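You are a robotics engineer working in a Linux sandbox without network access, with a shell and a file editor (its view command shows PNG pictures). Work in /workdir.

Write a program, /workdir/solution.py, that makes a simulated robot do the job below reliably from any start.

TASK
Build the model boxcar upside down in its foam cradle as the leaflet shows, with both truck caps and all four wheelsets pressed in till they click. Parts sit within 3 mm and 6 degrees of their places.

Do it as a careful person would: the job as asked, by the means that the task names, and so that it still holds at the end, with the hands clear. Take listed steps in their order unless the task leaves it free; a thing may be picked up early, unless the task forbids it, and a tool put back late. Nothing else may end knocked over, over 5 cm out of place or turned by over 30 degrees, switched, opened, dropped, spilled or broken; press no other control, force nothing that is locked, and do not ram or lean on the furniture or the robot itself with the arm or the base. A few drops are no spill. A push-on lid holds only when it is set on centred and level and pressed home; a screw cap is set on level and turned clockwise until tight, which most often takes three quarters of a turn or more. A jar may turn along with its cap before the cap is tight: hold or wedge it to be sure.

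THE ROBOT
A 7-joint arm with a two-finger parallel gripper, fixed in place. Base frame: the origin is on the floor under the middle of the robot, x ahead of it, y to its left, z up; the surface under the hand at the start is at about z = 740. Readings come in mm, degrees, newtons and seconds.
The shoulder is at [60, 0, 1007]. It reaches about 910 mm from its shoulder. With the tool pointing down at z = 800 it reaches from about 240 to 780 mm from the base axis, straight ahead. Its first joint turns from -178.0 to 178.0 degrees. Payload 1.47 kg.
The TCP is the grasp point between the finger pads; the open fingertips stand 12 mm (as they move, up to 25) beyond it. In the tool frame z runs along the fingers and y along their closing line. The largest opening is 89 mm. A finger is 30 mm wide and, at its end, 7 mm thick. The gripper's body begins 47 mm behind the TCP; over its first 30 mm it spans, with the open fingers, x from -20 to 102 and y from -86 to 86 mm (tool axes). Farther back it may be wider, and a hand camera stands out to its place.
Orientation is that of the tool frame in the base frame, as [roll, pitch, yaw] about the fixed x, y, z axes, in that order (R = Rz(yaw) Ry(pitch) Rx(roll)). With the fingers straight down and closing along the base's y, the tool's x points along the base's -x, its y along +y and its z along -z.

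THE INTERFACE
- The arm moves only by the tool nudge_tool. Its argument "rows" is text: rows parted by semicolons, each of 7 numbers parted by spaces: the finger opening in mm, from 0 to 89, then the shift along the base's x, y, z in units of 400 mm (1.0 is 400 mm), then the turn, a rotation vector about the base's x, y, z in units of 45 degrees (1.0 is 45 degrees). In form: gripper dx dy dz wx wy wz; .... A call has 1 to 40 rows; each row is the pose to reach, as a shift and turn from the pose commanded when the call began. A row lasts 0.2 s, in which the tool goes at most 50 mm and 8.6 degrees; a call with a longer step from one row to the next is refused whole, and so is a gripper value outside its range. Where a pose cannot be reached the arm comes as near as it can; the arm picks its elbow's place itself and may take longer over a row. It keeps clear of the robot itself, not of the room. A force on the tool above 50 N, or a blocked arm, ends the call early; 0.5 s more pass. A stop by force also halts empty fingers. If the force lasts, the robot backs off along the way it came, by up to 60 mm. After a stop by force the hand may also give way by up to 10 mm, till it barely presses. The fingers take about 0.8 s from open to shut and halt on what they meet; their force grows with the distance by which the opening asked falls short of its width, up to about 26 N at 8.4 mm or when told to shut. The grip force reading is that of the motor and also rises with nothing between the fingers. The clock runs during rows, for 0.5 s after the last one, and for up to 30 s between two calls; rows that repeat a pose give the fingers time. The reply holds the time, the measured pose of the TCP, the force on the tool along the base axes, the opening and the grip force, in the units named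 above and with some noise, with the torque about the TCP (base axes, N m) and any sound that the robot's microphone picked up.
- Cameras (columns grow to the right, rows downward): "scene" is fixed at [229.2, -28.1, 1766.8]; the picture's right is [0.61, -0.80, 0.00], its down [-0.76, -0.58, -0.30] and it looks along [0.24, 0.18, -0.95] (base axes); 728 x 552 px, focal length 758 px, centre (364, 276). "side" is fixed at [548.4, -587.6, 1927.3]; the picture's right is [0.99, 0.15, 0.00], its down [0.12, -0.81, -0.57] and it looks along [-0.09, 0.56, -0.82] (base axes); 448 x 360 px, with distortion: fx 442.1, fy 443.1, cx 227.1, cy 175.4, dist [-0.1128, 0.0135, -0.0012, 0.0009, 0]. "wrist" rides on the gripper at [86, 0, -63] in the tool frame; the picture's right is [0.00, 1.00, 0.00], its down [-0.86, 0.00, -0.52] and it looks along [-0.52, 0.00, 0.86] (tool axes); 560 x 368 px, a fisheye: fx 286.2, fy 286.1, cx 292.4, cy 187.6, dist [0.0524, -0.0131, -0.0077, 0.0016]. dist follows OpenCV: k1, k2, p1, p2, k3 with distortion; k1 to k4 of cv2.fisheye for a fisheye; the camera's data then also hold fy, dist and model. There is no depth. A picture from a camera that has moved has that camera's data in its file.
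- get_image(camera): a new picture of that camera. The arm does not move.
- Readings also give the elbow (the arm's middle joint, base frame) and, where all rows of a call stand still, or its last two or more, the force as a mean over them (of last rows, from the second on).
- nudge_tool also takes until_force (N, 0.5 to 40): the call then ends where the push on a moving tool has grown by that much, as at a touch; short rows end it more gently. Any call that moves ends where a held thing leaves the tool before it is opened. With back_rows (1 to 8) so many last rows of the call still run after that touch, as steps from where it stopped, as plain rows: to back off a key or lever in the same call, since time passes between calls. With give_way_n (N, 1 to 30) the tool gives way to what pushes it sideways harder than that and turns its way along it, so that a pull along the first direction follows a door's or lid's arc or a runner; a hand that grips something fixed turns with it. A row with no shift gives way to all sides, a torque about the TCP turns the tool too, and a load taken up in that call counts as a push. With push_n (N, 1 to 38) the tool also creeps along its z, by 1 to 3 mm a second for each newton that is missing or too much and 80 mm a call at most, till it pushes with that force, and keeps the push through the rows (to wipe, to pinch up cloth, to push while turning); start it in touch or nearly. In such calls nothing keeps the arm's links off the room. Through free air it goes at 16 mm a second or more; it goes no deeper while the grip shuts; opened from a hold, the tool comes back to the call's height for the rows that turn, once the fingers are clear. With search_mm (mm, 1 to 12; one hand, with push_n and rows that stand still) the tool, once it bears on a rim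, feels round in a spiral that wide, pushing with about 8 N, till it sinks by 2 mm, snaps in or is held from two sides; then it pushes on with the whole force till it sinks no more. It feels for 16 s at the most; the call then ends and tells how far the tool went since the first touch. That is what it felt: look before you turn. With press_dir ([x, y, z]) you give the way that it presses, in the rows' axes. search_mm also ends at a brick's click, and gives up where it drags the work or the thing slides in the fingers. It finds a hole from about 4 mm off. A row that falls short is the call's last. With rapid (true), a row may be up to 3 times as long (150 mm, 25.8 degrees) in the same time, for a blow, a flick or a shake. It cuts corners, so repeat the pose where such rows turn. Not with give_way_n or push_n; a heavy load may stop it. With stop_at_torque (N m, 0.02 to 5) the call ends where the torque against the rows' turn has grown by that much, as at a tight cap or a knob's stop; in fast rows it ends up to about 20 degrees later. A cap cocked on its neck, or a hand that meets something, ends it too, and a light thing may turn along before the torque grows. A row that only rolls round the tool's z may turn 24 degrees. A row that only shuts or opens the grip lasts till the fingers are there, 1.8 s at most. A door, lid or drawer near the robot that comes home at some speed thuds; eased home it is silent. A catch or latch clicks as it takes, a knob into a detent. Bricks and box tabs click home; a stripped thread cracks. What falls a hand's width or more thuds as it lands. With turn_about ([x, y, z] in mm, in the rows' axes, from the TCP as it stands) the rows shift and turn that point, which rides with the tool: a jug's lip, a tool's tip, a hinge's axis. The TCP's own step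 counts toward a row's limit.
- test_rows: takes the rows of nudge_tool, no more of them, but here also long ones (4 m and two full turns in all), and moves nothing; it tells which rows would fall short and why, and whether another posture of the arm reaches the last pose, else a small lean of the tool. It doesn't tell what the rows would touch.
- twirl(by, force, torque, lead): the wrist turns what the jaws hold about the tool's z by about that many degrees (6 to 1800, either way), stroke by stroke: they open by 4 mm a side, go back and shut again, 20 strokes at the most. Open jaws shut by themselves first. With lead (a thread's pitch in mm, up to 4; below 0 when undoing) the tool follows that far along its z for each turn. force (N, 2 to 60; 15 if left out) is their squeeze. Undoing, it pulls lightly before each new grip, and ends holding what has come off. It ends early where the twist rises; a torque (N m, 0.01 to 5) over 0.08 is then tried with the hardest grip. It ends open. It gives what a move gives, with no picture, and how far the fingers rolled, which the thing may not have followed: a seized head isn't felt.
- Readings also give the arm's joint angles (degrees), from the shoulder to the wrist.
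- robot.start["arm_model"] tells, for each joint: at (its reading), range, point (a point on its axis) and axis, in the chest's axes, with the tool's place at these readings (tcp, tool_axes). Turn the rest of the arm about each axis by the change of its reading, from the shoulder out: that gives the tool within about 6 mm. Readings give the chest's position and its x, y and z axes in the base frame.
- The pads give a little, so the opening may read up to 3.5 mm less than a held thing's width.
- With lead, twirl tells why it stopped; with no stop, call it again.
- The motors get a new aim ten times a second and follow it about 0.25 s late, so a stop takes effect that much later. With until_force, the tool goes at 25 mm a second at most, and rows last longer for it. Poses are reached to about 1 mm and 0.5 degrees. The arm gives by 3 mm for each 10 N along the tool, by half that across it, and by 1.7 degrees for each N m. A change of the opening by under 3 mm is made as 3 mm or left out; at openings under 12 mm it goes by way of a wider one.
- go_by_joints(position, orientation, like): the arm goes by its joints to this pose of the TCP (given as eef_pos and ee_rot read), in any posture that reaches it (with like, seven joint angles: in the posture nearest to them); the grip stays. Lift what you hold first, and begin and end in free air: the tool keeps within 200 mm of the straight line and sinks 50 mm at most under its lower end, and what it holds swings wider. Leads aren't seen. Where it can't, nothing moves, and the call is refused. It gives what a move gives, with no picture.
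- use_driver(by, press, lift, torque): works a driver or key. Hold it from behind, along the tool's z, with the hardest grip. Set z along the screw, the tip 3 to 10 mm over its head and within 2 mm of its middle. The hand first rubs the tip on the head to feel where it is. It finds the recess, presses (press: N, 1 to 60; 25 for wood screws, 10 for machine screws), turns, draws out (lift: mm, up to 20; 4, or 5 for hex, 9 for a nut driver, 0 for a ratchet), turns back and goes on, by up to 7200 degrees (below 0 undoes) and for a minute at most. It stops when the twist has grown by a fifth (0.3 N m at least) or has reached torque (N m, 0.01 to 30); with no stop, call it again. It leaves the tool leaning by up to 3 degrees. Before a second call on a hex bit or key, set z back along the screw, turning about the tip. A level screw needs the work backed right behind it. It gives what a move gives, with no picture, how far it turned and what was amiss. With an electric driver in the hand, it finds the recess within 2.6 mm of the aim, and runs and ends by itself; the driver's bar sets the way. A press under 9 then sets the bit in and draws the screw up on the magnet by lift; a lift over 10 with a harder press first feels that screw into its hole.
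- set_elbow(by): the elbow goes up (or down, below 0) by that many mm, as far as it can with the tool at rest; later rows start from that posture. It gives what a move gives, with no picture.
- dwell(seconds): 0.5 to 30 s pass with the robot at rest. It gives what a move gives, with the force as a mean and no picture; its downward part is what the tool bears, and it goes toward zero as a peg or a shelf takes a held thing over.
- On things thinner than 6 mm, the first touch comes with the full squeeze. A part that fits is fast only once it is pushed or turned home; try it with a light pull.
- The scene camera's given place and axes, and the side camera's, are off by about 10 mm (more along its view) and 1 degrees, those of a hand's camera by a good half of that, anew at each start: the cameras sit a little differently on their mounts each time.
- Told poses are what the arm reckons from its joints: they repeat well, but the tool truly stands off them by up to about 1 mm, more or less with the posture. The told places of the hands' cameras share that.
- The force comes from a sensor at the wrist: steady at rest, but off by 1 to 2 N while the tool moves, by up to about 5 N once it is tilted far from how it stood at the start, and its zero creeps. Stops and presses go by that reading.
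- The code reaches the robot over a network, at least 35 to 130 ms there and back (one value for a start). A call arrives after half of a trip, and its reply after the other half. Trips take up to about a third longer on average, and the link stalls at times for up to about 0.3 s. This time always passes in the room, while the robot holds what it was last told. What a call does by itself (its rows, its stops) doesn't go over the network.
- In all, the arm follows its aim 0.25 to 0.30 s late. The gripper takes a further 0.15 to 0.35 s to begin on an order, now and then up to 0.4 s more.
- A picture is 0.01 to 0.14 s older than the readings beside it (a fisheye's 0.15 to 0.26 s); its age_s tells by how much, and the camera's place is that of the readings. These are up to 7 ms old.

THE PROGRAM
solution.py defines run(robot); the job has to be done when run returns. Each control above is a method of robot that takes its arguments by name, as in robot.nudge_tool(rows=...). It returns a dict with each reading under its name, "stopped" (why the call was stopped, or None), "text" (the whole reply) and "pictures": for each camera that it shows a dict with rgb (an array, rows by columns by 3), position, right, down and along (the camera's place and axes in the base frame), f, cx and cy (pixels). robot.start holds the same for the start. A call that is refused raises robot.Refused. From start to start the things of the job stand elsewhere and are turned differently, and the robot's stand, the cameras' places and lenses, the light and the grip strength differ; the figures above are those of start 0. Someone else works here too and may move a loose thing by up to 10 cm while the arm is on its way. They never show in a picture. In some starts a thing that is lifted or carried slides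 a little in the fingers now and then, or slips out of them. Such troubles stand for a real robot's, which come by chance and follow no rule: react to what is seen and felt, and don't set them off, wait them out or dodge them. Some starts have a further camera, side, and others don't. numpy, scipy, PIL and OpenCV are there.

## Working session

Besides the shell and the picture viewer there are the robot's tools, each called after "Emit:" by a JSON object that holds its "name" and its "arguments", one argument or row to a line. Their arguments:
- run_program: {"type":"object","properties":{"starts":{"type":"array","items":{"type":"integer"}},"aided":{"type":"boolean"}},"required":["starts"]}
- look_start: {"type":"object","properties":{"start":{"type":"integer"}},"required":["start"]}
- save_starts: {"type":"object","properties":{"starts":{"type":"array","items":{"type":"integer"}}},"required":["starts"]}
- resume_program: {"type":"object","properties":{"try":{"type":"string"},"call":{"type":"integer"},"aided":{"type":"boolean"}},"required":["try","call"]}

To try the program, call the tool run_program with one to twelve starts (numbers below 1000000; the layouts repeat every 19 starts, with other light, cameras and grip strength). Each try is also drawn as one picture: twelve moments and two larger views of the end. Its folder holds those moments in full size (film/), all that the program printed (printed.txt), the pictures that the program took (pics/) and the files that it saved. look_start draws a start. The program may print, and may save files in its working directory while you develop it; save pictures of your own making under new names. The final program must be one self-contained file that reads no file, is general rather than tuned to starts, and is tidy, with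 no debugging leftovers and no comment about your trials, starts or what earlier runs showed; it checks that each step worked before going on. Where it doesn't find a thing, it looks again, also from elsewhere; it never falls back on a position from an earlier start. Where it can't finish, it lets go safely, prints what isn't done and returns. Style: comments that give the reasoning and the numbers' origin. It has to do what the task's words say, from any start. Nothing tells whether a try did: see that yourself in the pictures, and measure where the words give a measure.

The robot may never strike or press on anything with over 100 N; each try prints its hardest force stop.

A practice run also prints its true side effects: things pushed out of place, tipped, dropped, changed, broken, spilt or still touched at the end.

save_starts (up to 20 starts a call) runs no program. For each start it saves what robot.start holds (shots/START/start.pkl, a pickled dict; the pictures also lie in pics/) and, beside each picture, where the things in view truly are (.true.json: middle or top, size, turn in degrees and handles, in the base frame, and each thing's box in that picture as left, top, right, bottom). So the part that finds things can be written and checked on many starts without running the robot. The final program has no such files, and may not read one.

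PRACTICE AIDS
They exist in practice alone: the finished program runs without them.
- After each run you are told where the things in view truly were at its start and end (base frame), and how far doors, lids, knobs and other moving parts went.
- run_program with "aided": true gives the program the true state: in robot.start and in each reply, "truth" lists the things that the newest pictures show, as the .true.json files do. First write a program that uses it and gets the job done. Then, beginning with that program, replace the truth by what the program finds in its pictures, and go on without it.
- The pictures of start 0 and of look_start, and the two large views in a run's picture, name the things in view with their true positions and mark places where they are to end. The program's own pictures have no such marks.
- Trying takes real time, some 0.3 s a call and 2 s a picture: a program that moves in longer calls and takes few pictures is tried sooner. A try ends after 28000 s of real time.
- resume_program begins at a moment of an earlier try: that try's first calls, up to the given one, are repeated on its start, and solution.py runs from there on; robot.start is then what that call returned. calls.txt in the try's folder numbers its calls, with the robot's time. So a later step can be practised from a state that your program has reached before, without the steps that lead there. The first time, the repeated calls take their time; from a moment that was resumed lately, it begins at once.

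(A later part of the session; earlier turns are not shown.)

```bash
cd /workdir && cat src/i_grasp.py src/i_stray.py
```

```text
# ---------------------------------------------------------------- choosing a grasp

HOVER = 45.0  # the last picture of a part is taken from this far back along the fingers


class Grasp:
    """A way to take a part that stands upright: the tool's pose in the part's frame, with the jaws shut on it.

    The tilt, about the closing line, gains reach and keeps the wrist from walls. The slide runs
    along the pads. With a skew, the pads meet the part at an angle. A part is fitted only from a
    square and upright grasp; the others serve to bring it to where there is room for that.
    """

    def __init__(self, kind, grip, turn, tilt, slide, skew):
        self.kind, self.grip, self.width, self.skew = kind, grip, grip.width, skew
        self.dev = (grip.width, turn, tilt, slide, skew)
        axes, tip_to_tcp = downward(turn + skew) @ spin("y", tilt), flat(z=-tip_length(grip.width))
        first = grip is kind.grips[0]
        self.rolls = first and kind is WHEELSET  # a tilt about the axle leaves the hold as it is
        self.fits = first and not skew and abs(slide) < 10 and (self.rolls or not tilt)
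        if self.rolls:
            in_tips = flat(slide, 0, -grip.point[2]) @ tip_to_tcp
            self.in_part = pose(turn=axes) @ in_tips
            self.in_hand = inv(pose(turn=downward(turn)) @ in_tips)
            self.depth = grip.top - grip.point[2]
        else:
            # The lower corner of a tilted fingertip, 15 mm from its middle, has to stay off the floor.
            t = np.radians(tilt)
            height = max(grip.point[2], grip.floor + 15 * abs(np.sin(t)))
            self.in_part = flat(*grip.point[:2], height, turn + skew) @ flat(slide, yaw=-turn - skew)
            self.in_part = self.in_part @ pose(turn=axes) @ tip_to_tcp
            self.in_hand = inv(self.in_part) @ flat(yaw=turn * (kind is CAP))  # x runs along the pads
            self.depth = grip.top - height + slide * np.tan(t) if abs(slide) < 15 * np.cos(t) - 1.5 else 0
        self.thin = self.depth < 4.5 and grip.floor < 1 and not self.rolls
        # The pads' edges meet skewed faces sooner.
        s = np.radians(abs(skew))
        self.span = (grip.width + 30 * np.sin(s)) / np.cos(s)
        self.cost = (abs(tilt) * (0.3 if self.rolls else 1) + slide**2 / 6 + 2 * abs(skew)
                     + (0 if self.fits else 100 + 8 * max(0, 5 - self.depth)))

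    def __str__(self): return 'w%g turn %d tilt %d slide %d skew %d' % self.dev

    def passes(self):
        """Whether the fingers get past the rest of the part."""
        fingers = placed(self.in_part, finger_blocks(self.span + 6))
        return self.rolls or not self.skew or clearance(fingers, blocks_of(self.kind.shape)) > 1

    def suits(self, tool, obstacles):
        return self.passes

    def tool(self, T):
        """The tool's pose for a part at T. Only a grip on both wheels follows a wheelset's lean."""
        if not self.rolls:
            T = flat(*apply(T, self.grip.point * [1, 1, 0]), yaw_of(T)) @ flat(*self.grip.point * [-1, -1, 0])
        return T @ self.in_part

    def releases(self):
        """Ways to set the part down at the origin: the tool's pose, and the part's once it is let go."""
        lying = flat(*-self.kind.middle[:2], -self.kind.low[2])
        yield lying @ self.in_part, lying


@functools.lru_cache(None)
def grasps_of(kind):
    tilts, skews = (0, 12, -12, 24, -24, 34, 43, 50), (0,) if kind is CAP else (0, 15, -15, 30, -30, 45, -45)
    ways = list(itertools.product(tilts, (0, 5, -5, 9, -9, 12, -12), skews))
    options = [Grasp(kind, grip, turn, *how) for grip in kind.grips for turn in grip.turns
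               for how in (ways[:1] if grip.exact else ways)]
    # Beyond 30 degrees of skew, only a thin wall is sure to swing in line with the pads.
    sound = [grasp for grasp in options if grasp.depth > 2.4 and (abs(grasp.skew) < 45 or grasp.width < 10)]
    return sorted(sound, key=lambda grasp: grasp.cost)


def extent(blocks, directions):
    """How far the blocks reach along each of the directions."""
    along = directions @ np.swapaxes(blocks, 1, 2)
    return (along[..., 0] + abs(along[..., 1:]).sum(-1)).max(0)


class Pinch:
    """A way to take a part that lies askew, so as to set it down more nearly upright. It serves as a grasp."""

    fits = thin = False
    # The hand may let go with any of these tilts and rolls.
    TILTS, ROLLS = np.meshgrid(np.arange(-63.0, 71, 7), np.arange(-42.0, 43, 7))
    AXES = downward(0) @ spin("xy", np.c_[ROLLS.ravel(), TILTS.ravel()])

    def __init__(self, kind, in_part, width, cost):
        self.kind, self.in_part, self.in_hand, self.width, self.span = kind, in_part, inv(in_part), width, width
        downs = -self.AXES[:, 2]
        self.rests = kind.rest(downs @ self.in_hand[:3, :3])
        # The lowest point of the part, of the opened fingers or of the hand comes down to the table.
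        self.heights = np.max([(downs @ apply(self.in_hand, kind.shape.corners).T).max(1),
                               extent(finger_blocks(round(width) + 12), downs) + 1, extent(Posture.HAND, downs) + 8], axis=0)
        falls = self.heights - downs @ apply(self.in_hand, kind.hull[0])
        falls -= (self.rests @ (kind.shape.corners - kind.hull[0]).T).max(1)
        leans = np.degrees(np.arccos(np.clip((-self.rests @ kind.rolls[:, :3, 2].T).max(1), -1, 1)))
        # A way counts as its worst neighbour does, since the part's pose is known to a few degrees only.
        leans = cv2.dilate(leans.reshape(self.TILTS.shape), np.ones((3, 3)))
        self.costs = (1.5 * leans + 0.4 * abs(self.TILTS) + 0.6 * abs(self.ROLLS)).ravel() + 1.5 * falls
        self.cost = cost + self.costs.min()

    def __str__(self): return 'pinch w%.0f %s cost %.0f rel %.0f' % (self.width, self.dev, self.cost, self.costs.min())

    def suits(self, tool, obstacles):
        """Whether the jaws shut on nothing but the part."""
        return clearance(placed(tool, finger_blocks(round(self.width))), obstacles) > -0.5

    def tool(self, T):
        return T @ self.in_part

    def releases(self):
        for k in np.argsort(self.costs)[[0, 1, 3, 7, 15, 31, 63, 127]]:
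            tool = pose(self.heights[k] * UP, self.AXES[k])
            held = tool @ self.in_hand
            corners = apply(held, self.kind.shape.corners)
            fallen = tipping(held[:3, :3] @ self.rests[k], -UP, corners[corners[:, 2].argmin()]) @ held
            middle = apply(fallen, self.kind.middle) * [1, 1, 0]
            yield shifted(tool, -middle), shifted(fallen, -middle - apply(fallen, self.kind.shape.corners)[:, 2].min() * UP)


def bite(points, centre):
    """For a part's points as seen from the fingertips: (width, its middle, cost) of the hold, or None.

    The width has to be the same with the pads 1.5 mm off, and they have to bear on opposite patches.
    """
    inner, outer = (points[(abs(points[:, 0]) < 15 + slack) & (points[:, 2] < slack)] for slack in (-1.5, 1.5))
    if len(inner) < 8 or np.ptp(outer[:, 1]) > min(np.ptp(inner[:, 1]) + 0.5, 75) or outer[:, 2].min() < -55:
        return None
    across = inner[:, 1]
    patches = inner[across < across.min() + 0.3, ::2], inner[across > across.max() - 0.3, ::2]
    low, high = np.maximum(*(patch.min(0) for patch in patches)), np.minimum(*(patch.max(0) for patch in patches))
    if (high - low).min() < -0.5 or norm(high - low) < 0.8:
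        return None
    cost = 3 * max(0, 8 - norm(high - low)) + 4 * max(0, 5 + low[1]) + 0.3 * norm((low + high) / 2 - centre[::2])
    return np.ptp(across), (across.min() + across.max()) / 2, cost


def pinches(thing, level):
    """The pinches across each of a part's axes that is within 40 degrees of level, the best first."""
    kind, T, options = thing.kind, thing.T, []
    lines = T[:3, :3].T
    if kind in (CAP, WHEELSET):
        axis = lines[2 if kind is CAP else 1]
        lines = [axis, *Rotation.from_rotvec(np.outer(range(0, 180, 30), axis), degrees=True).apply(unit(cross(axis, UP + 1e-3)))]
    for line, way, tilt in itertools.product(lines, SIDES, (0, 18, -18, 33, -33, 48, 62)):
        if abs(line[2]) > np.sin(np.radians(40)):
            continue
        along = unit(line * line[2] - UP)
        axes = np.c_[cross(way * line, along), way * line, along] @ spin("y", tilt)
        points, centre = apply(T, kind.skin) @ axes, apply(T, kind.hull[0]) @ axes
        low, high = points.min(0), points.max(0)
        for x in np.arange(low[0] - 10, high[0] + 10, max(3, (high - low)[0] / 20)):
            strip = points[abs(points[:, 0] - x) < 17]
            for z in strip[:, 2].min() + np.array([3.5, 5, 7, 10, 14, 20]):
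                hold = bite(strip - (x, 0, z), centre - (x, 0, z))
                if hold:
                    width, y, cost = hold
                    tips = pose(axes @ (x, y, z), axes)
                    if tips[2, 3] - abs(axes[2, :2]) @ (15, width / 2 + 13) > level + 0.3:
                        cost += 0.4 * abs(tilt) + 40 * abs(line[2])
                        options.append(Pinch(kind, inv(T) @ tips @ flat(z=-tip_length(width)), width, cost))
                        options[-1].dev = 'tilt %d incline %.0f' % (tilt, np.degrees(np.arcsin(line[2])))
    return sorted(options, key=lambda pinch: pinch.cost)


def room_for(tool, opening, obstacles):
    """The least gap around the hand on its way in and up, or -inf where the arm can't do that."""
    way = [tool @ flat(z=-back) for back in (0, HOVER / 2, HOVER)] + [shifted(tool, 30 * UP)]
    moving = []
    for posture in map(Posture, way):
        if opening > 89 or not posture.sound or abs(posture.wind) > 168:
            return -np.inf
        moving.append(posture.blocks(opening))
    return clearance(np.vstack(moving), obstacles)


def ranked_grasps(thing, bench, dearest=np.inf, without=()):
    """The few best grasps that have room, as (cost, grasp, opening)."""
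    obstacles, options = bench.blocks(without=[thing, *without]), []
    for grasp in pinches(thing, bench.level) if thing.askew else grasps_of(thing.kind):
        if grasp.cost > (options[3][0] if len(options) > 3 else dearest):
            break
        tool = grasp.tool(thing.T)
        for play in (12, 6):
            room = room_for(tool, grasp.span + play, obstacles)
            if room > 0.5 and grasp.suits(tool, obstacles):
                wind = abs(Posture(tool).wind)
                cost = grasp.cost + 8 * max(0, 3.3 - room) + 12 - play + 0.02 * wind + 2 * max(0, wind - 145)
                options = sorted(options + [(cost, grasp, grasp.span + play)], key=lambda option: option[0])
            if not -5 < room < 3:
                break
    return options[:4]


def drags(thing, bench):
    """Ways to pull a part to open ground with the shut fingertips on its top: (tool, shift), the best first."""
    kind, obstacles = thing.kind, bench.blocks(without=[thing])
    beside, pulls = obstacles[1:], []  # all but the table
    snug = min(1.0, clearance(thing.blocks(), beside) - 0.5)
    for heading, length in itertools.product(range(0, 360, 15), (30, 50, 75)):
        shift = length * spin("z", heading)[:, 0]
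        way = [Thing(kind, shifted(thing.T, t * shift)) for t in np.linspace(0.1, 1, 10)]
        gap = least((clearance(there.blocks(), beside, 70) for there in way), snug)
        if gap is not None and bench.over_table(way[-1].middle(), 25):
            reach = norm((way[-1].middle() - SHOULDER)[:2])
            pulls.append((clearance(way[-1].blocks(), beside, 70) - 0.3 * length - max(0, reach - 620), shift))
    tops = [middle + t * max(halves[:2], key=norm) + halves[2] for middle, *halves in blocks_of(kind.shape)
            for t in (0, -0.7, 0.7) if (middle + halves[2])[2] > kind.high[2] - 0.1]
    if thing.askew:
        tops = [kind.skin[apply(thing.T, kind.skin)[:, 2].argmax()]]
    # The fingertips bear with their middle, near one end, or tilted and with their lower edge.
    for holds in (((0, 0), (12, 14), (-12, -14)), ((0, 12), (0, -12)), ((24, 14), (34, 14), (48, 14))):
        for _, shift in sorted(pulls, key=lambda pull: -pull[0])[:12]:
            for (tilt, slide), top, heading in itertools.product(holds, tops, range(0, 360, 20)):
                tool = pose(apply(thing.T, top), downward(heading) @ spin("y", tilt)) @ flat(slide, 0, -tip_length(0))
                if least((room_for(shifted(tool, t * shift), 0, obstacles) for t in (0, 1, 0.5)), 2):
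                    yield tool, shift
                    break


# ---------------------------------------------------------------- finding a part that lies any way up

FOAM = Shape([box(-125, 125, -39, 39, 0, 29)])
PAINTED = Shape([box(-114, 114, -28, 28, 29, BODY_HEIGHT)])


def grown(mask, cells):
    return cv2.dilate(mask.astype(np.uint8), np.ones((2 * cells + 1,) * 2)) > 0


def strangeness(plan, bench):
    """0 where the plan has the colour of what is known to be there, 1 where it has another."""
    eye = plan.view.camera()[:3, 3]
    layers = [(FOAM, bench.frame), (PAINTED, bench.frame)]
    layers += [(t.kind.shape, t.T) for t in sorted(bench.things, key=lambda t: t.middle()[2]) if t.score > 0.5]
    rays, front = unit(plan.points - eye), np.where(plan.shown & bench.over_table(plan.points, 3), 0, -1)
    for k, (shape, T) in enumerate(layers, 1):
        corners = unit(apply(T, shape.corners) - eye)
        axis = unit(corners.mean(0))
        mask = plan.framed & (rays @ axis > (corners @ axis).min())
        mask[mask] = shape.hides(apply(inv(T), eye + 900 * rays[mask]), apply(inv(T), eye))
        front[mask] = k
    strange = (front >= 0).astype(np.float32)
    for k in np.unique(front[front >= 0]):
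        usual, near = np.median(plan.tints[front == k], axis=0), grown(front == k, 2)
        light, red, blue = (plan.tints[near] - usual).T
        # Shadows and side faces are darker by up to a half, and a little paler.
        odd = np.max([ramp(light, 0.15, 0.3), ramp(-light, 0.6, 0.9),
                      ramp(np.hypot(red, blue) - 0.25 * norm(usual[1:]), 0.05, 0.11)], axis=0)
        strange[near] = np.minimum(strange[near], odd * (k == 0 or layers[k - 1][0] is not WHEELSET.shape))
    return cv2.medianBlur(strange, 3)


def votes_for(kind, plan, bench):
    """For a part speaks its own colour in a strange place; against it, a known thing of another colour."""
    strange = strangeness(plan, bench)
    alike = np.maximum(plan.maps[kind], strange * (kind is WHEELSET))
    votes = plan.framed * (strange * alike - (1 - alike) * (1 - 0.7 * strange))
    # A patch that is much wider than the part is something else.
    around = cv2.GaussianBlur(np.maximum(votes, 0), (0, 0), 16 if kind is UNDERFRAME else 6)
    return (votes - 2 * np.maximum(around - 0.55, 0)).astype(np.float32)


def hints(kind, plan, bench):
    """Where a picture shows something of this kind's colour that isn't known: (strength, point)."""
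    votes = cv2.GaussianBlur(np.maximum(votes_for(kind, plan, bench), 0), (0, 0), 3 + kind.high[0] / 15)
    eye, blocks = plan.view.camera()[:3, 3], bench.blocks()
    votes *= bench.over_table(plan.points, -5)
    for _ in range(4):
        at = np.unravel_index(votes.argmax(), votes.shape)
        # It lies where its line of sight first meets something.
        ray = np.linspace(eye, plan.points[at], 60)
        yield votes[at], ray[max(30, (~hidden(ray, eye, blocks)).sum() - 1)]
        votes[norm(plan.points - plan.points[at]) < 20 + kind.high[0]] = 0


class Hunt:
    """The search for a part's pose near a point, in pictures from several sides. It works on poses of the middle."""

    def __init__(self, kind, near, views, bench):
        self.kind, self.near, self.bench, self.plans = kind, near, bench, [Plan(view, bench) for view in views]
        self.votes = [votes_for(kind, plan, bench) for plan in self.plans]
        self.rows = kind.shape.rows[RANDOM.permutation(len(kind.shape.rows))[:120]] - [kind.middle, *np.zeros((3, 3))]
        self.inner = self.rows[:, 0] - 0.8 * (self.rows[:, 2] + self.rows[:, 3])
        self.radii = np.sqrt((self.inner**2).mean(0).sum() - (self.inner**2).mean(0))  # about its three axes
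        # The votes that the part's edges could win in plain sight.
        plain = Guess(pose(near - kind.middle), np.ones(6))
        self.full = max(30, sum(Sighting(view, kind.shape, plain).outline().share.sum() for view in views))

    def colour(self, points, votes):
        """The mean vote of the pictures on these points."""
        total = 0
        for plan, vote in zip(self.plans, votes):
            eye, corner = plan.view.camera()[:3, 3], plan.points[0, 0]
            rays = (points - eye) @ spin("z", plan.yaw)
            cells = (rays * ((corner - eye)[2] / rays[..., 2:]) + (eye - corner) @ spin("z", plan.yaw)) / plan.STEP
            total = total + cv2.remap(vote, cells[..., :2].astype(np.float32), None, cv2.INTER_LINEAR)
        return total / len(votes) - 0.3 * np.clip(self.bench.level - points[..., 2], 0, 5)

    def edges(self, poses):
        """How well the part's edges lie on edges of the pictures, in each of these poses."""
        total = 0
        for plan in self.plans:
            T = inv(plan.view.camera()) @ poses
            rows = np.einsum("nij,mkj->knmi", T[:, :3, :3], self.rows, optimize=True)
            points = rows[0] + T[:, None, :3, 3]
            uv = plan.view.project(points)
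            normals = unit(plan.view.project(points + 0.1 * rows[1]) - uv)[..., ::-1] * [1, -1]
            faces = ((rows[2:] * points).sum(-1) < 0).sum(0)
            tensor = cv2.remap(plan.view.tensor, uv.astype(np.float32), None, cv2.INTER_LINEAR)
            total = total + (sharpness(tensor, normals, 20) ** 2 * np.choose(faces, (0, 1, 0.5))).mean(1)
        return total / len(self.plans)

    def merit(self, poses, votes, sharp):
        points = np.swapaxes(poses[:, :3, :3] @ self.inner[:120 if sharp else 60].T, 1, 2) + poses[:, None, :3, 3]
        return self.colour(points, votes).mean(1) + (2 * self.edges(poses) if sharp else 0)

    def climb(self, poses, steps, blur, sharp):
        """Tries random moves of these sizes (mm) on each pose, and keeps what gains. The best come first."""
        votes = [cv2.GaussianBlur(vote, (0, 0), blur) for vote in self.votes]
        merits = self.merit(poses, votes, sharp)
        for step in steps:
            moves = RANDOM.normal(size=(len(poses), 6)) * (RANDOM.random((len(poses), 6)) < 0.5)
            tried = poses @ twists(moves * step * np.r_[1, 1, 1, np.degrees(1 / self.radii)])
            gains = self.merit(tried, votes, sharp) - merits
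            poses[gains > 0], merits = tried[gains > 0], merits + np.maximum(gains, 0)
        return poses[np.argsort(-merits)]

    def distinct(self, poses, count, apart):
        """The first few of these poses that differ by so much."""
        spreads = poses[:, :3, :3] * self.inner.var(0) @ np.swapaxes(poses[:, :3, :3], 1, 2)
        marks = np.c_[poses[:, :3, 3], spreads.reshape(-1, 9) / self.radii.max()]
        kept, left = [], np.arange(len(poses))
        while len(left) and len(kept) < count:
            kept.append(left[0])
            left = left[norm(marks[left] - marks[left[0]]) > apart]
        return poses[kept]

    def seeds(self, count=12000):
        """Random poses with a point of the part where the pictures agree on its colour."""
        steps = np.arange(-60, 60, 3.0)
        floor = grid_of(self.near[0] + steps, self.near[1] + steps) + self.bench.level * UP
        points = np.vstack([floor + z * UP for z in np.arange(2, 100, 4.0)])
        chances = np.clip(self.colour(points, self.votes), 0.001, 1) ** 3 * np.exp(-norm(points - self.near) / 25)
        poses = twists(np.c_[np.zeros((count, 5)), RANDOM.uniform(-180, 180, count)])
        # Most parts land about upright.
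        poses[:, :3, :3] = poses[:, :3, :3] @ Rotation.from_quat(
            RANDOM.normal(size=(count, 4)) + RANDOM.choice([0, 8], (count, 1)) * [0, 0, 0, 1]).as_matrix()
        poses[:, :3, 3] = RANDOM.choice(points.reshape(-1, 3), count, p=(chances / chances.sum()).ravel())
        return poses @ twists(np.c_[-RANDOM.choice(self.inner, count), np.zeros((count, 3))])

    def leads(self):
        """The best poses of a random search, on the colours first and then on the edges."""
        poses = self.climb(self.seeds(), [], 2, False)[:1000]
        poses = self.climb(poses, np.geomspace(5, 1, 50), 1, False)
        poses = self.climb(self.distinct(poses, 150, 2), np.geomspace(2, 0.5, 40), 0.5, True)
        # A part's outline looks much the same when it is turned over or end for end.
        turns = np.array([pose(turn=turn) for turn in Rotation.create_group("O").as_matrix()])
        poses = (self.distinct(poses, 8, 3)[:, None] @ turns).reshape(-1, 4, 4)
        poses = self.climb(poses, np.geomspace(3, 1, 30), 1, False)
        return self.climb(poses[:100], np.geomspace(2, 0.4, 70), 0.5, True)[:8]

    def judge(self, T, askew=True):
        """Fits the part from this pose to all the pictures. Returns it as a thing, with its merit."""
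        kind, bench, sightings = self.kind, self.bench, []
        guess = Guess(T @ pose(-kind.middle), [3, 3, 3, 8, 8, 8] if askew else [3, 3, 0.3, 0.01, 0.01, 8])
        known = [(t.kind.shape, t.T) for t in bench.things if norm(t.middle() - T[:3, 3]) < 60 + t.kind.high[0]]
        for plan in self.plans:
            screens = [Sighting(plan.view, shape, Guess(S, np.ones(6))) for shape, S in known + [(BODY, bench.body)]]
            sightings.append(Sighting(plan.view, kind.shape, guess, screens=screens))
        fit(sightings, [guess], (3, 2, 1.5, 1.5))
        thing = Thing(kind, kind.righted(guess.T), np.mean([s.agreement() for s in sightings]))
        thing.askew, thing.sure = askew, True
        # A part has to rest on something; the table's block is sunk by 3 mm.
        thing.merit = (sum(s.evidence() for s in sightings) / self.full
                       + 0.3 * self.merit((guess.T @ pose(kind.middle))[None], self.votes, False)[0]
                       - 0.02 * max(0, clearance(thing.blocks(), bench.blocks()) - 5))
        return thing

    def find(self, expected=None):
        """The likeliest thing. An expected pose also tells between two that look alike."""
        def worth(thing):
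            return thing.merit + (0 if expected is None else 0.02 * thing.T[:3, 2] @ expected[:3, 2])

        middle = pose(self.kind.middle)
        things = [] if expected is None else [self.judge(expected @ middle)]
        for _ in range(3):
            things += map(self.judge, self.leads())
            best = max(things, key=worth)
            if best.merit > 0.4:
                break
        best = max([best] + [self.judge(best.T @ middle @ pose(turn=spin(axis, 180))) for axis in "xyz"], key=worth)
        # If it lies about upright on the table, it is likeliest to lie quite so.
        height = self.bench.level + self.kind.middle[2] - self.kind.low[2]
        upright = self.judge(flat(*best.middle()[:2], height, yaw_of(best.T)), askew=False)
        self.dev = [round(t.merit, 2) for t in (best, upright)]
        alike = lean_of(best.T) < 5 and norm(best.middle() - upright.middle()) < 3
        return upright if alike or lean_of(best.T) < 20 and upright.merit > best.merit - 0.03 else best


def examine(pilot, kind, point, expected=None):
    """Looks at a place from three sides and enters the part that lies there. Tells whether there is one."""
    bench = pilot.bench
    for first in (True, False):
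        views = [pilot.look_at(point, 260 if kind is UNDERFRAME else 180, side=bench.frame[:3, :3] @ unit(np.array(side)))
                 for side in ((0, -0.5, 0.87), (0.45, 0.05, 0.87), (-0.45, 0.05, 0.87))]
        if not any(views):
            return False
        hunt = Hunt(kind, point, [view for view in views if view], bench)
        thing = hunt.find(expected)
        dbg('examine', kind.name, apply(inv(bench.frame), point).round(), '->', apply(inv(bench.frame), thing.middle()).round(), 'askew' if thing.askew else 'flat', round(lean_of(thing.T)), hunt.dev, round(thing.score, 2))
        NOTE.setdefault('hunts', []).append((len(pilot.arm.robot.log), kind.name, point, expected, thing.T, sum(map(bool, views)), [(t.kind.name, t.T, t.score, t.fitted) for t in bench.things]))
        # A part in its true pose has a merit of 0.2 to 0.7; one that is fitted to something else, up to 0.15.
        if thing.merit < 0.16 - 0.06 * first or not bench.over_table(thing.middle(), -5):
            return False
        if thing.merit > 0.3:
            break
        point, expected = thing.middle(), thing.T
    if thing.score < 0.5:
        return False
    bench.things = [t for t in bench.things if t.score > 0.5 or not t.overlaps(thing)] + [thing]
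    return True
```

```bash
cd /workdir && cat t_log.py t_starts.py t_pics.py t_stops.py dev.py; python t_log.py runs/024_start219 "range(68,100)"
```

```text
from dev import *
import pickle
L=pickle.load(open(sys.argv[1]+'/log.pkl','rb')); F=L['note']['body']@flat(z=-BODY_HEIGHT)
for i in eval(sys.argv[2]):
    n,kw,r=L['log'][i-1]
    if n in('test_rows',): 
        print(i,n,r['text'][:110].replace('\n',' ')); continue
    if n=='get_image': print(i,n); continue
    T=pose(r['eef_pos'],Rotation.from_euler('xyz',r['ee_rot'],degrees=True).as_matrix()); P=Posture(T)
    print(i,n[:5],{k:(v if k!='rows' else v.count(';')+1) for k,v in kw.items()},'at',apply(inv(F),T[:3,3]).round(),'tilt %.0f'%np.degrees(np.arccos(-T[2,2])),'w',r['width'],'F',np.round(r['contact_force']),'el',apply(inv(F),np.array(r['elbow'])).round(),'J',np.round(r['joint angles']).astype(int).tolist(),(r['stopped'] or '')[:90],r.get('heard') or '')
from dev import *
import pickle,glob,json,os
def bodies():
    B={}
    for run in sorted(glob.glob('runs/02*_start*')):
        try: L=pickle.load(open(run+'/log.pkl','rb')); B[int(run.split('start')[1])%19]=L['note']['body']
        except Exception: pass
    return B
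if os.path.exists('v/bodies.pkl'): B=pickle.load(open('v/bodies.pkl','rb'))
else: B=bodies(); pickle.dump(B,open('v/bodies.pkl','wb'))
def starts():
    for d in glob.glob('shots/*'):
        yield int(d[6:]),pickle.load(open(d+'/start.pkl','rb'))
if __name__=='__main__':
    print({k:untwist(T)[[0,1,5]].round().tolist() for k,T in sorted(B.items())})
    rows=[]
    for n,s in starts():
        if n%19 not in B: continue
        F=B[n%19]@flat(z=-BODY_HEIGHT); T=pose(s['eef_pos'],Rotation.from_euler('xyz',s['ee_rot'],degrees=True).as_matrix())
        rows.append((apply(inv(F),T[:3,3]).round().tolist(),apply(inv(F)@T,(90,0,-63)).round().tolist(),round(yaw_of(F)),n,np.round(s['ee_rot']).tolist(),np.round(s['eef_pos']).tolist()))
    rows.sort(key=lambda r:r[0][0]); print(len(rows))
    for r in rows[:22]+rows[-3:]: print(r)
    print(np.ptp([r[-1] for r in rows],axis=0),np.min([r[-1] for r in rows],axis=0))
from dev import *
from drops import sheet
L,b,V=logviews(sys.argv[1]); calls=eval(sys.argv[2]); ims=[]
for v in V:
    if v.call in calls:
        im=bgr(v,.7); cv2.putText(im,str(v.call),(3,22),0,.8,(0,0,255),2); ims.append(cv2.resize(im,None,fx=float(sys.argv[4]) if sys.argv[4:] else .75,fy=float(sys.argv[4]) if sys.argv[4:] else .75,interpolation=cv2.INTER_AREA))
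cv2.imwrite('v/a.png',sheet(ims,int(sys.argv[3])))
from dev import *
import pickle,glob
for run in sorted(glob.glob(sys.argv[1]+'_start*')):
    L=pickle.load(open(run+'/log.pkl','rb')); F=L['note']['body']@flat(z=-BODY_HEIGHT)
    for i,(n,kw,r) in enumerate(L['log'],1):
        s=str(r.get('stopped') or ''); h=str(r.get('heard') or '')
        if ('blocked' in s or re.search(r'\d+ N',s) or re.search('thud|crash|crack',h)) and 'eef_pos' in r:
            T=pose(r['eef_pos'],Rotation.from_euler('xyz',r['ee_rot'],degrees=True).as_matrix())
            print(run[5:],i,n[:5],[k for k in kw if k!='rows'],'at',apply(inv(F),T[:3,3]).round(),'tilt %.0f'%np.degrees(np.arccos(-T[2,2])),'w',r['width'],np.round(r['joint angles']).astype(int).tolist(),s[:100],'|',h)
import pickle,sys,glob
ns={}
def load():
    src=''.join(open(f).read() for f in sorted(glob.glob('/workdir/src/[a-k]_*.py')))
    open('/workdir/_lib.py','w').write(src)
load()
from _lib import *
from mont import mont
def mount_of(start):
    T=pose(start['eef_pos'],Rotation.from_euler('xyz',start['ee_rot'],degrees=True).as_matrix())
    return inv(T)@told_pose(start['pictures']['wrist'])
def draw(sightings,scale=3,gamma=.7,crop=True,margin=15):
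    v=sightings[0].view
    im=np.clip(255*(v.rgb/255)**gamma,0,255).astype('uint8')[:,:,::-1]
    im=cv2.resize(im,None,fx=scale,fy=scale,interpolation=cv2.INTER_CUBIC)
    U=[]
    for s in sightings:
        s.outline(); U.append(s.uv)
        for q,o in zip(s.uv,s.outer):
            cv2.circle(im,tuple((((q+.5)*scale-.5)*16).astype(int).tolist()),12,(0,255,0) if o else (255,255,0),-1,cv2.LINE_AA,4)
    U=np.vstack(U)
    if crop and len(U):
        a=np.maximum(U.min(0)-margin,0); b=U.max(0)+margin
        im=im[int(a[1]*scale):int(b[1]*scale),int(a[0]*scale):int(b[0]*scale)]
    return im
def shapefit(make,par,free,sightings,guesses,reaches=(4,3,2,1.5,1.5,1.2),sp=1.0):
    """joint fit of shape parameters and poses"""
    par=dict(par); p0=dict(par)
    at={g:slice(6*k,6*k+6) for k,g in enumerate(guesses)}; n=6*len(guesses); m=len(free)
    for reach in reaches:
        sh=make(**par); shs=[make(**{**par,k:par[k]+1e-4}) for k in free]
        H=np.diag(np.concatenate([g.spread**-2.0 for g in guesses]+[np.ones(m)/sp**2]))
        b=H@np.concatenate([untwist(inv(g.T)@g.prior) for g in guesses]+[[p0[k]-par[k] for k in free]])
        R=[]
        for s in sightings:
            mine=getattr(s,'vary',True)
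            if mine: s.shape=sh
            s.match(reach)
            r,w,sl=s.equations(.8*reach)
            J=np.zeros((len(r),n+m))
            for g,K in sl.items():
                if g in at: J[:,at[g]]=K
            T=s.in_camera(); eye=inv(T)[:3,3]
            if mine:
              for j,s2 in enumerate(shs):
                E=s2.all_edges(eye)
                if len(E)!=len(sh.all_edges(eye)): print('count',free[j]); continue
                J[:,n+j]=((s.view.project(apply(T,E[s.index,0]))-s.uv)*s.normals).sum(1)*1e4
            H+=J.T@(J*w[:,None]); b+=J.T@(w*r); R.append((r,w))
        d=np.linalg.solve(H,b)
        for g in guesses: g.T=g.T@twist(d[at[g]])
        for j,k in enumerate(free): par[k]+=d[n+j]
    sd=np.sqrt(np.diag(np.linalg.inv(H)))
    r=np.concatenate([x[0] for x in R]); w=np.concatenate([x[1] for x in R])
    print('rms',np.sqrt((r*r*w).sum()/w.sum()).round(3),' '.join('%s=%.2f(%.2f)'%(k,par[k],sd[n+j]) for j,k in enumerate(free)))
    sh=make(**par)
    for s in sightings:
        if getattr(s,'vary',True): s.shape=sh
    return par
np.set_printoptions(precision=2,suppress=True,linewidth=180)
NAMES={'steel weight':WEIGHT,'underframe':UNDERFRAME,'knuckle coupler':COUPLER,'truck frame':TRUCK,'truck cap':CAP,'wheelset':WHEELSET}
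def true_things(truth):
    out=[]
    for t in (truth['things'] if isinstance(truth,dict) else truth):
        k=NAMES.get(t['name'])
        if k: 
            T=flat(*t['centre'],t['yaw'])@pose(-k.middle); out.append(Thing(k,T))
    return out
def logviews(path):
    L=pickle.load(open(path+'/log.pkl','rb')); N=L['note']
    mount=Guess(N['mount'],[.01]*6); V=[]; w=L['start']['width']
    for k,(name,kw,r) in enumerate(L['log']):
        w=r.get('width',w)
        if name=='get_image' and kw['camera']=='wrist':
            p=r['pictures']['wrist']; v=View(p,told_pose(p)@inv(N['told']),mount,w); v.truth=r.get('truth'); v.call=k+1; V.append(v)
    return L,Bench(N['body']),V
def bgr(v,gamma=1): return np.clip(255*(v.rgb/255)**gamma,0,255).astype('uint8')[:,:,::-1].copy()
def wire(im,v,blocks,col=(0,255,0),scale=1):
    for b in np.reshape(blocks,(-1,4,3)):
        s=np.array(list(itertools.product((-1,1),repeat=3))); c=b[0]+s@b[1:]
        for i in range(8):
            for j in range(i):
                if (s[i]!=s[j]).sum()==1:
                    P=np.linspace(c[i],c[j],60); Pc=apply(inv(v.camera()),P); uv=v.pixels(P)[unit(Pc)[:,2]>.4]
                    cv2.polylines(im,[(((uv+.5)*scale-.5)*16).astype('int32')],False,col,1,cv2.LINE_AA,4)
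def recal(L,b,V):
    N=L['note']; mount=Guess(N['told'],[8,8,8,.6,.6,.6]); mount.T=N['mount'].copy()
    for v in V: v.mount=mount; v.slack=Guess(np.eye(4),[.4,.4,.4,.05,.05,.05])
    g=Guess(b.body,[30,30,.001,.001,.001,10]); S=[Sighting(v,BODY,g) for v in V]
    fit(S,[g,mount]+[v.slack for v in V],(3,3,2,1.5,1.5)); b.set_body(g.T); return [round(s.agreement(),2) for s in S]
def measured(path,call):
    """sightings as fitted in the run at this call"""
    L=pickle.load(open(path+'/log.pkl','rb')) if isinstance(path,str) else path
    N=L['note']; K={k.name:k for k in KINDS}
    c,slack,things,held,kind,isheld=[f for f in N['fits'] if f[0]==call][0]
    p=L['log'][c-1][2]['pictures']['wrist']; w=[r['width'] for _,_,r in L['log'][:c] if 'width' in r][-1]
    v=View(p,told_pose(p)@inv(N['told']),Guess(N['mount'],[.01]*6),w); v.slack.T=slack
    S=[Sighting(v,BODY,Guess(N['body'],[1e-3]*6))]+[Sighting(v,K[n].shape,Guess(T,[.3,.3,.05,.05,.05,1])) for T,n in things]
    if held is not None: S.append(Sighting(v,K[kind].shape,Guess(held,[3,.3,.5,.3,1,1]),held=bool(isheld)))
    for s in S: s.screens=[o for o in S if o is not s]
    return S
68 nudge {'rows': 3} at [-86. -91.  75.] tilt 0 w 35.7 F [ 0. -0.  0.] el [-158. -464.  498.] J [64, 30, -25, 106, 17, 48, 76]  
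69 nudge {'rows': 3} at [-87. -91.  56.] tilt 0 w 35.7 F [ 0. -0.  0.] el [-160. -456.  491.] J [64, 32, -24, 107, 18, 45, 75]  
70 nudge {'rows': 18, 'until_force': 2.0} at [-87. -91.  30.] tilt 0 w 35.7 F [ 0. -0.  1.] el [-161. -445.  481.] J [63, 35, -23, 107, 19, 42, 74] stopped in row 18: the force on the tool changed by as much as was asked; the commanded po 
71 nudge {'rows': 2} at [-87. -91.  31.] tilt 0 w 35.7 F [ 0. -0.  0.] el [-161. -445.  481.] J [63, 34, -23, 107, 19, 42, 74]  
72 nudge {'rows': 3} at [-86. -91.  31.] tilt 0 w 30.0 F [ 0. -0.  0.] el [-161. -445.  481.] J [63, 34, -23, 107, 19, 42, 74]  
73 nudge {'rows': 5} at [-87. -91.  61.] tilt 0 w 30.0 F [ 0. -0. -0.] el [-159. -459.  493.] J [64, 31, -24, 107, 17, 46, 75]  
74 set_e {'by': 100} at [-87. -91.  61.] tilt 0 w 30.0 F [ 0. -0. -0.] el [-125. -460.  498.] J [50, 29, -9, 107, 6, 44, 83]  
75 test_rows every row is in reach
76 nudge {'rows': 34} at [ -1.  -2. 136.] tilt 0 w 0.0 F [ 0. -0.  0.] el [ -41. -420.  445.] J [22, 44, 20, 71, -14, 68, -89] stopped in row 30: the held thing left the tool; the commanded pose is now the measured on 
77 test_rows every row is in reach
78 nudge {'rows': 5} at [ 56.  -3. 153.] tilt 20 w 0.0 F [ 0. -0.  0.] el [  13. -416.  401.] J [11, 54, 26, 54, -1, 80, -104]  thud
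79 nudge {'rows': 3} at [ 56.  -3. 152.] tilt 20 w 88.9 F [ 0. -0.  0.] el [  13. -416.  401.] J [11, 54, 26, 54, -1, 80, -104]  
80 get_image
81 test_rows every row is in reach
82 nudge {'rows': 8} at [  31. -191.  146.] tilt 20 w 88.9 F [ 0. -0.  0.] el [ -36. -558.  539.] J [-11, 15, 32, 116, 13, 60, -118]  
83 get_image
84 test_rows every row is in reach
85 nudge {'rows': 16} at [  89. -143.  147.] tilt 20 w 88.9 F [ 0. -0.  0.] el [ -62. -563.  547.] J [2, 10, 20, 126, 8, 26, -27]  
86 get_image
87 test_rows every row is in reach
88 nudge {'rows': 9} at [-117. -129.  147.] tilt 20 w 88.9 F [ 0. -0.  0.] el [-107. -572.  555.] J [19, 5, 26, 133, -9, 23, 11]  
89 get_image
90 test_rows every row is in reach
91 nudge {'rows': 16} at [-53. -95.  75.] tilt 12 w 88.9 F [ 0. -0.  0.] el [ -92. -474.  508.] J [34, 26, 8, 110, -22, 43, 90]  
92 get_image
93 nudge {'rows': 3} at [-54. -95.  75.] tilt 12 w 36.5 F [ 0. -0. -0.] el [ -92. -474.  508.] J [34, 26, 8, 110, -22, 43, 90]  
94 nudge {'rows': 3} at [-51. -94.  56.] tilt 12 w 36.5 F [ 0. -0.  0.] el [ -90. -465.  501.] J [35, 28, 7, 110, -23, 41, 91]  
95 nudge {'rows': 18, 'until_force': 2.0} at [-45. -93.  31.] tilt 12 w 36.5 F [ 0. -0.  0.] el [ -88. -453.  490.] J [35, 31, 6, 110, -24, 38, 92]  
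96 nudge {'rows': 3} at [-45. -93.  31.] tilt 12 w 30.0 F [ 0. -1.  2.] el [ -88. -453.  490.] J [35, 31, 6, 110, -24, 38, 92]  
97 nudge {'rows': 5} at [-46. -92.  60.] tilt 12 w 30.0 F [ 0. -0. -1.] el [ -90. -466.  502.] J [34, 28, 7, 110, -23, 41, 90]  
98 test_rows every row is in reach
99 nudge {'rows': 31} at [-293. -122.   42.] tilt 12 w 30.0 F [ 0. -0. -0.] el [-127. -467.  504.] J [42, 28, 22, 120, -26, 24, 26]  
```

```bash
cd /workdir && python t_log.py runs/024_start219 "range(56,68)" | cut -c1-200; python t_pics.py runs/024_start219 "range(30,100)" 4 .7; head -40 runs/024_start219/dev.txt | cut -c1-200
```

```text
56 get_image
57 nudge {'rows': 13, 'until_force': 4} at [ 1.  0. 93.] tilt 0 w 22.0 F [ 0. -0.  0.] el [ -63. -409.  436.] J [31, 45, 5, 74, -4, 61, -98] stopped in row 13: the force on the tool changed by as much
58 nudge {'rows': 3} at [ 1.  0. 93.] tilt 0 w 30.4 F [ 0. -0.  0.] el [ -65. -409.  436.] J [32, 45, 5, 74, -4, 61, -98]  
59 nudge {'rows': 6} at [  1.  -0. 118.] tilt 0 w 30.4 F [ 0. -0.  0.] el [ -65. -414.  443.] J [32, 44, 5, 72, -4, 64, -98]  
60 test_rows every row is in reach
61 nudge {'rows': 3} at [  0.  -0. 129.] tilt 0 w 30.4 F [ 0. -0.  0.] el [ -65. -415.  446.] J [31, 43, 5, 72, -4, 66, -98]  
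62 nudge {'rows': 3} at [  0.  -0. 129.] tilt 0 w 70.3 F [ 0. -0. -0.] el [ -65. -415.  446.] J [31, 43, 5, 72, -4, 66, -98]  
63 get_image
64 test_rows every row is in reach
65 nudge {'rows': 31} at [-86. -91.  75.] tilt 0 w 70.3 F [ 0. -0.  0.] el [-158. -464.  498.] J [64, 30, -25, 106, 17, 48, 76]  
66 nudge {'rows': 3} at [-86. -91.  75.] tilt 0 w 88.9 F [ 0. -0.  0.] el [-158. -464.  498.] J [64, 30, -25, 106, 17, 48, 76]  
67 get_image
38 things [('underfr', 0.81), ('wheelse', 0.7), ('truck f', 0.8), ('truck f', 0.78), ('coupler', 0.8), ('coupler', 0.77), ('wheelse', 0.74), ('wheelse', 0.74), ('wheelse', 0.71), ('steel w', 0.64), ('
41 approach steel weight w22 turn 0 tilt 0 slide 0 skew 0 moved [ 0.03 -1.09 -0.27 -0.    0.    0.  ] agree 0.88 True
44 down False 0.08
45 shut 22.0 22
50 measure slack [ 0.57 -0.18  0.05 -0.07] body 0.93 truck [] hand [ 0.71 -0.35 -0.65  0.01 -0.23 -0.14] 0.9
50 off [-1.49 -0.04 20.5   0.09 -0.15 -0.1 ]
53 measure slack [ 0.7  -0.34  0.06  0.01] body 0.93 truck [] hand [ 0.69 -0.36 -0.62 -0.01 -0.29 -0.18] 0.91
53 off [ 0.87  0.07  8.59  0.09 -0.23 -0.22]
56 measure slack [ 0.63 -0.24  0.09  0.  ] body 0.92 truck [] hand [ 0.76 -0.36 -0.57 -0.   -0.32 -0.12] 0.91
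56 off [-0.31 -0.4   9.13  0.09 -0.24 -0.15]
57 sunk steel weight 1.23
63 check steel weight slack [ 0.41 -0.25  0.04 -0.06] body 0.92 truck [] [-0.22  0.37  0.77  0.09  0.34  0.03] 0.94
67 approach underframe w30 turn 0 tilt 0 slide 0 skew 0 moved [-0.56  0.18  0.32  0.   -0.   -0.  ] agree 0.88 True
70 down True -0.01
72 shut 30.0 30
76 LOST underframe [ -1.46  -1.57 135.76]
80 search underframe [-1.44 -1.15] [0.69]
89 examine underframe [-12. -86.   6.] -> [-12. -86.   6.] flat 0 [0.39, 0.39] 0.85
92 approach underframe w30 turn 180 tilt 12 slide 0 skew 0 moved [ 0.91 -0.17 -0.46 -0.    0.   -0.03] agree 0.84 True
95 down False 0.29
96 shut 30.0 30
100 set down [-293.02 -121.43   31.75] lean 12 -> 0 True 8.7 30.0
106 approach underframe w30 turn 180 tilt 0 slide 0 skew 0 moved [ 0.2  -0.3  -0.49 -0.    0.   -0.46] agree 0.82 True
109 down False 0.37
110 shut 30.0 30
116 measure slack [-0.16  0.58 -0.    0.04] body 0.77 truck [] hand [-0.09  0.34  0.28  0.07  0.29 -0.06] 0.81
116 off [-0.17 -0.29 33.84  0.08 -0.31 -0.22]
119 measure slack [ 0.51 -0.36 -0.   -0.02] body 0.80 truck [] hand [-0.01  0.41  0.3   0.34  0.36 -0.17] 0.82
119 off [-0.22  0.52 22.48  0.33  0.1   0.23]
122 measure slack [-0.24 -0.04 -0.01  0.05] body 0.83 truck [] hand [-0.03  0.42  0.26  0.34  0.34 -0.15] 0.8
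122 off [ 0.94 -0.55 22.07 -0.17  0.06  0.18]
125 measure slack [ 0.54 -0.33  0.   -0.02] body 0.79 truck [] hand [-0.29  0.47  0.73  0.42  0.53 -0.23] 0.78
125 off [-0.42  0.27 22.74 -0.07 -0.12  0.17]
127 sunk underframe 1.44
133 check underframe slack [ 0.56 -0.32 -0.09 -0.1 ] body 0.96 truck [] [ 0.41  0.33 -0.41  0.34  0.17 -0.  ] 0.86
137 approach coupler w12 turn 180 tilt 0 slide 0 skew 0 moved [ 1.06  0.57  0.17 -0.   -0.    0.31] agree 0.93 True
140 down False -0.26
141 shut 12.2 12
147 measure slack [ 0.24  0.13  0.1  -0.04] body 0.93 truck [] hand [-0.61  0.19  1.69 -0.09  1.14  0.29] 0.89
147 off [-0.31 -0.58 30.39  0.01 -0.87  0.39]
```

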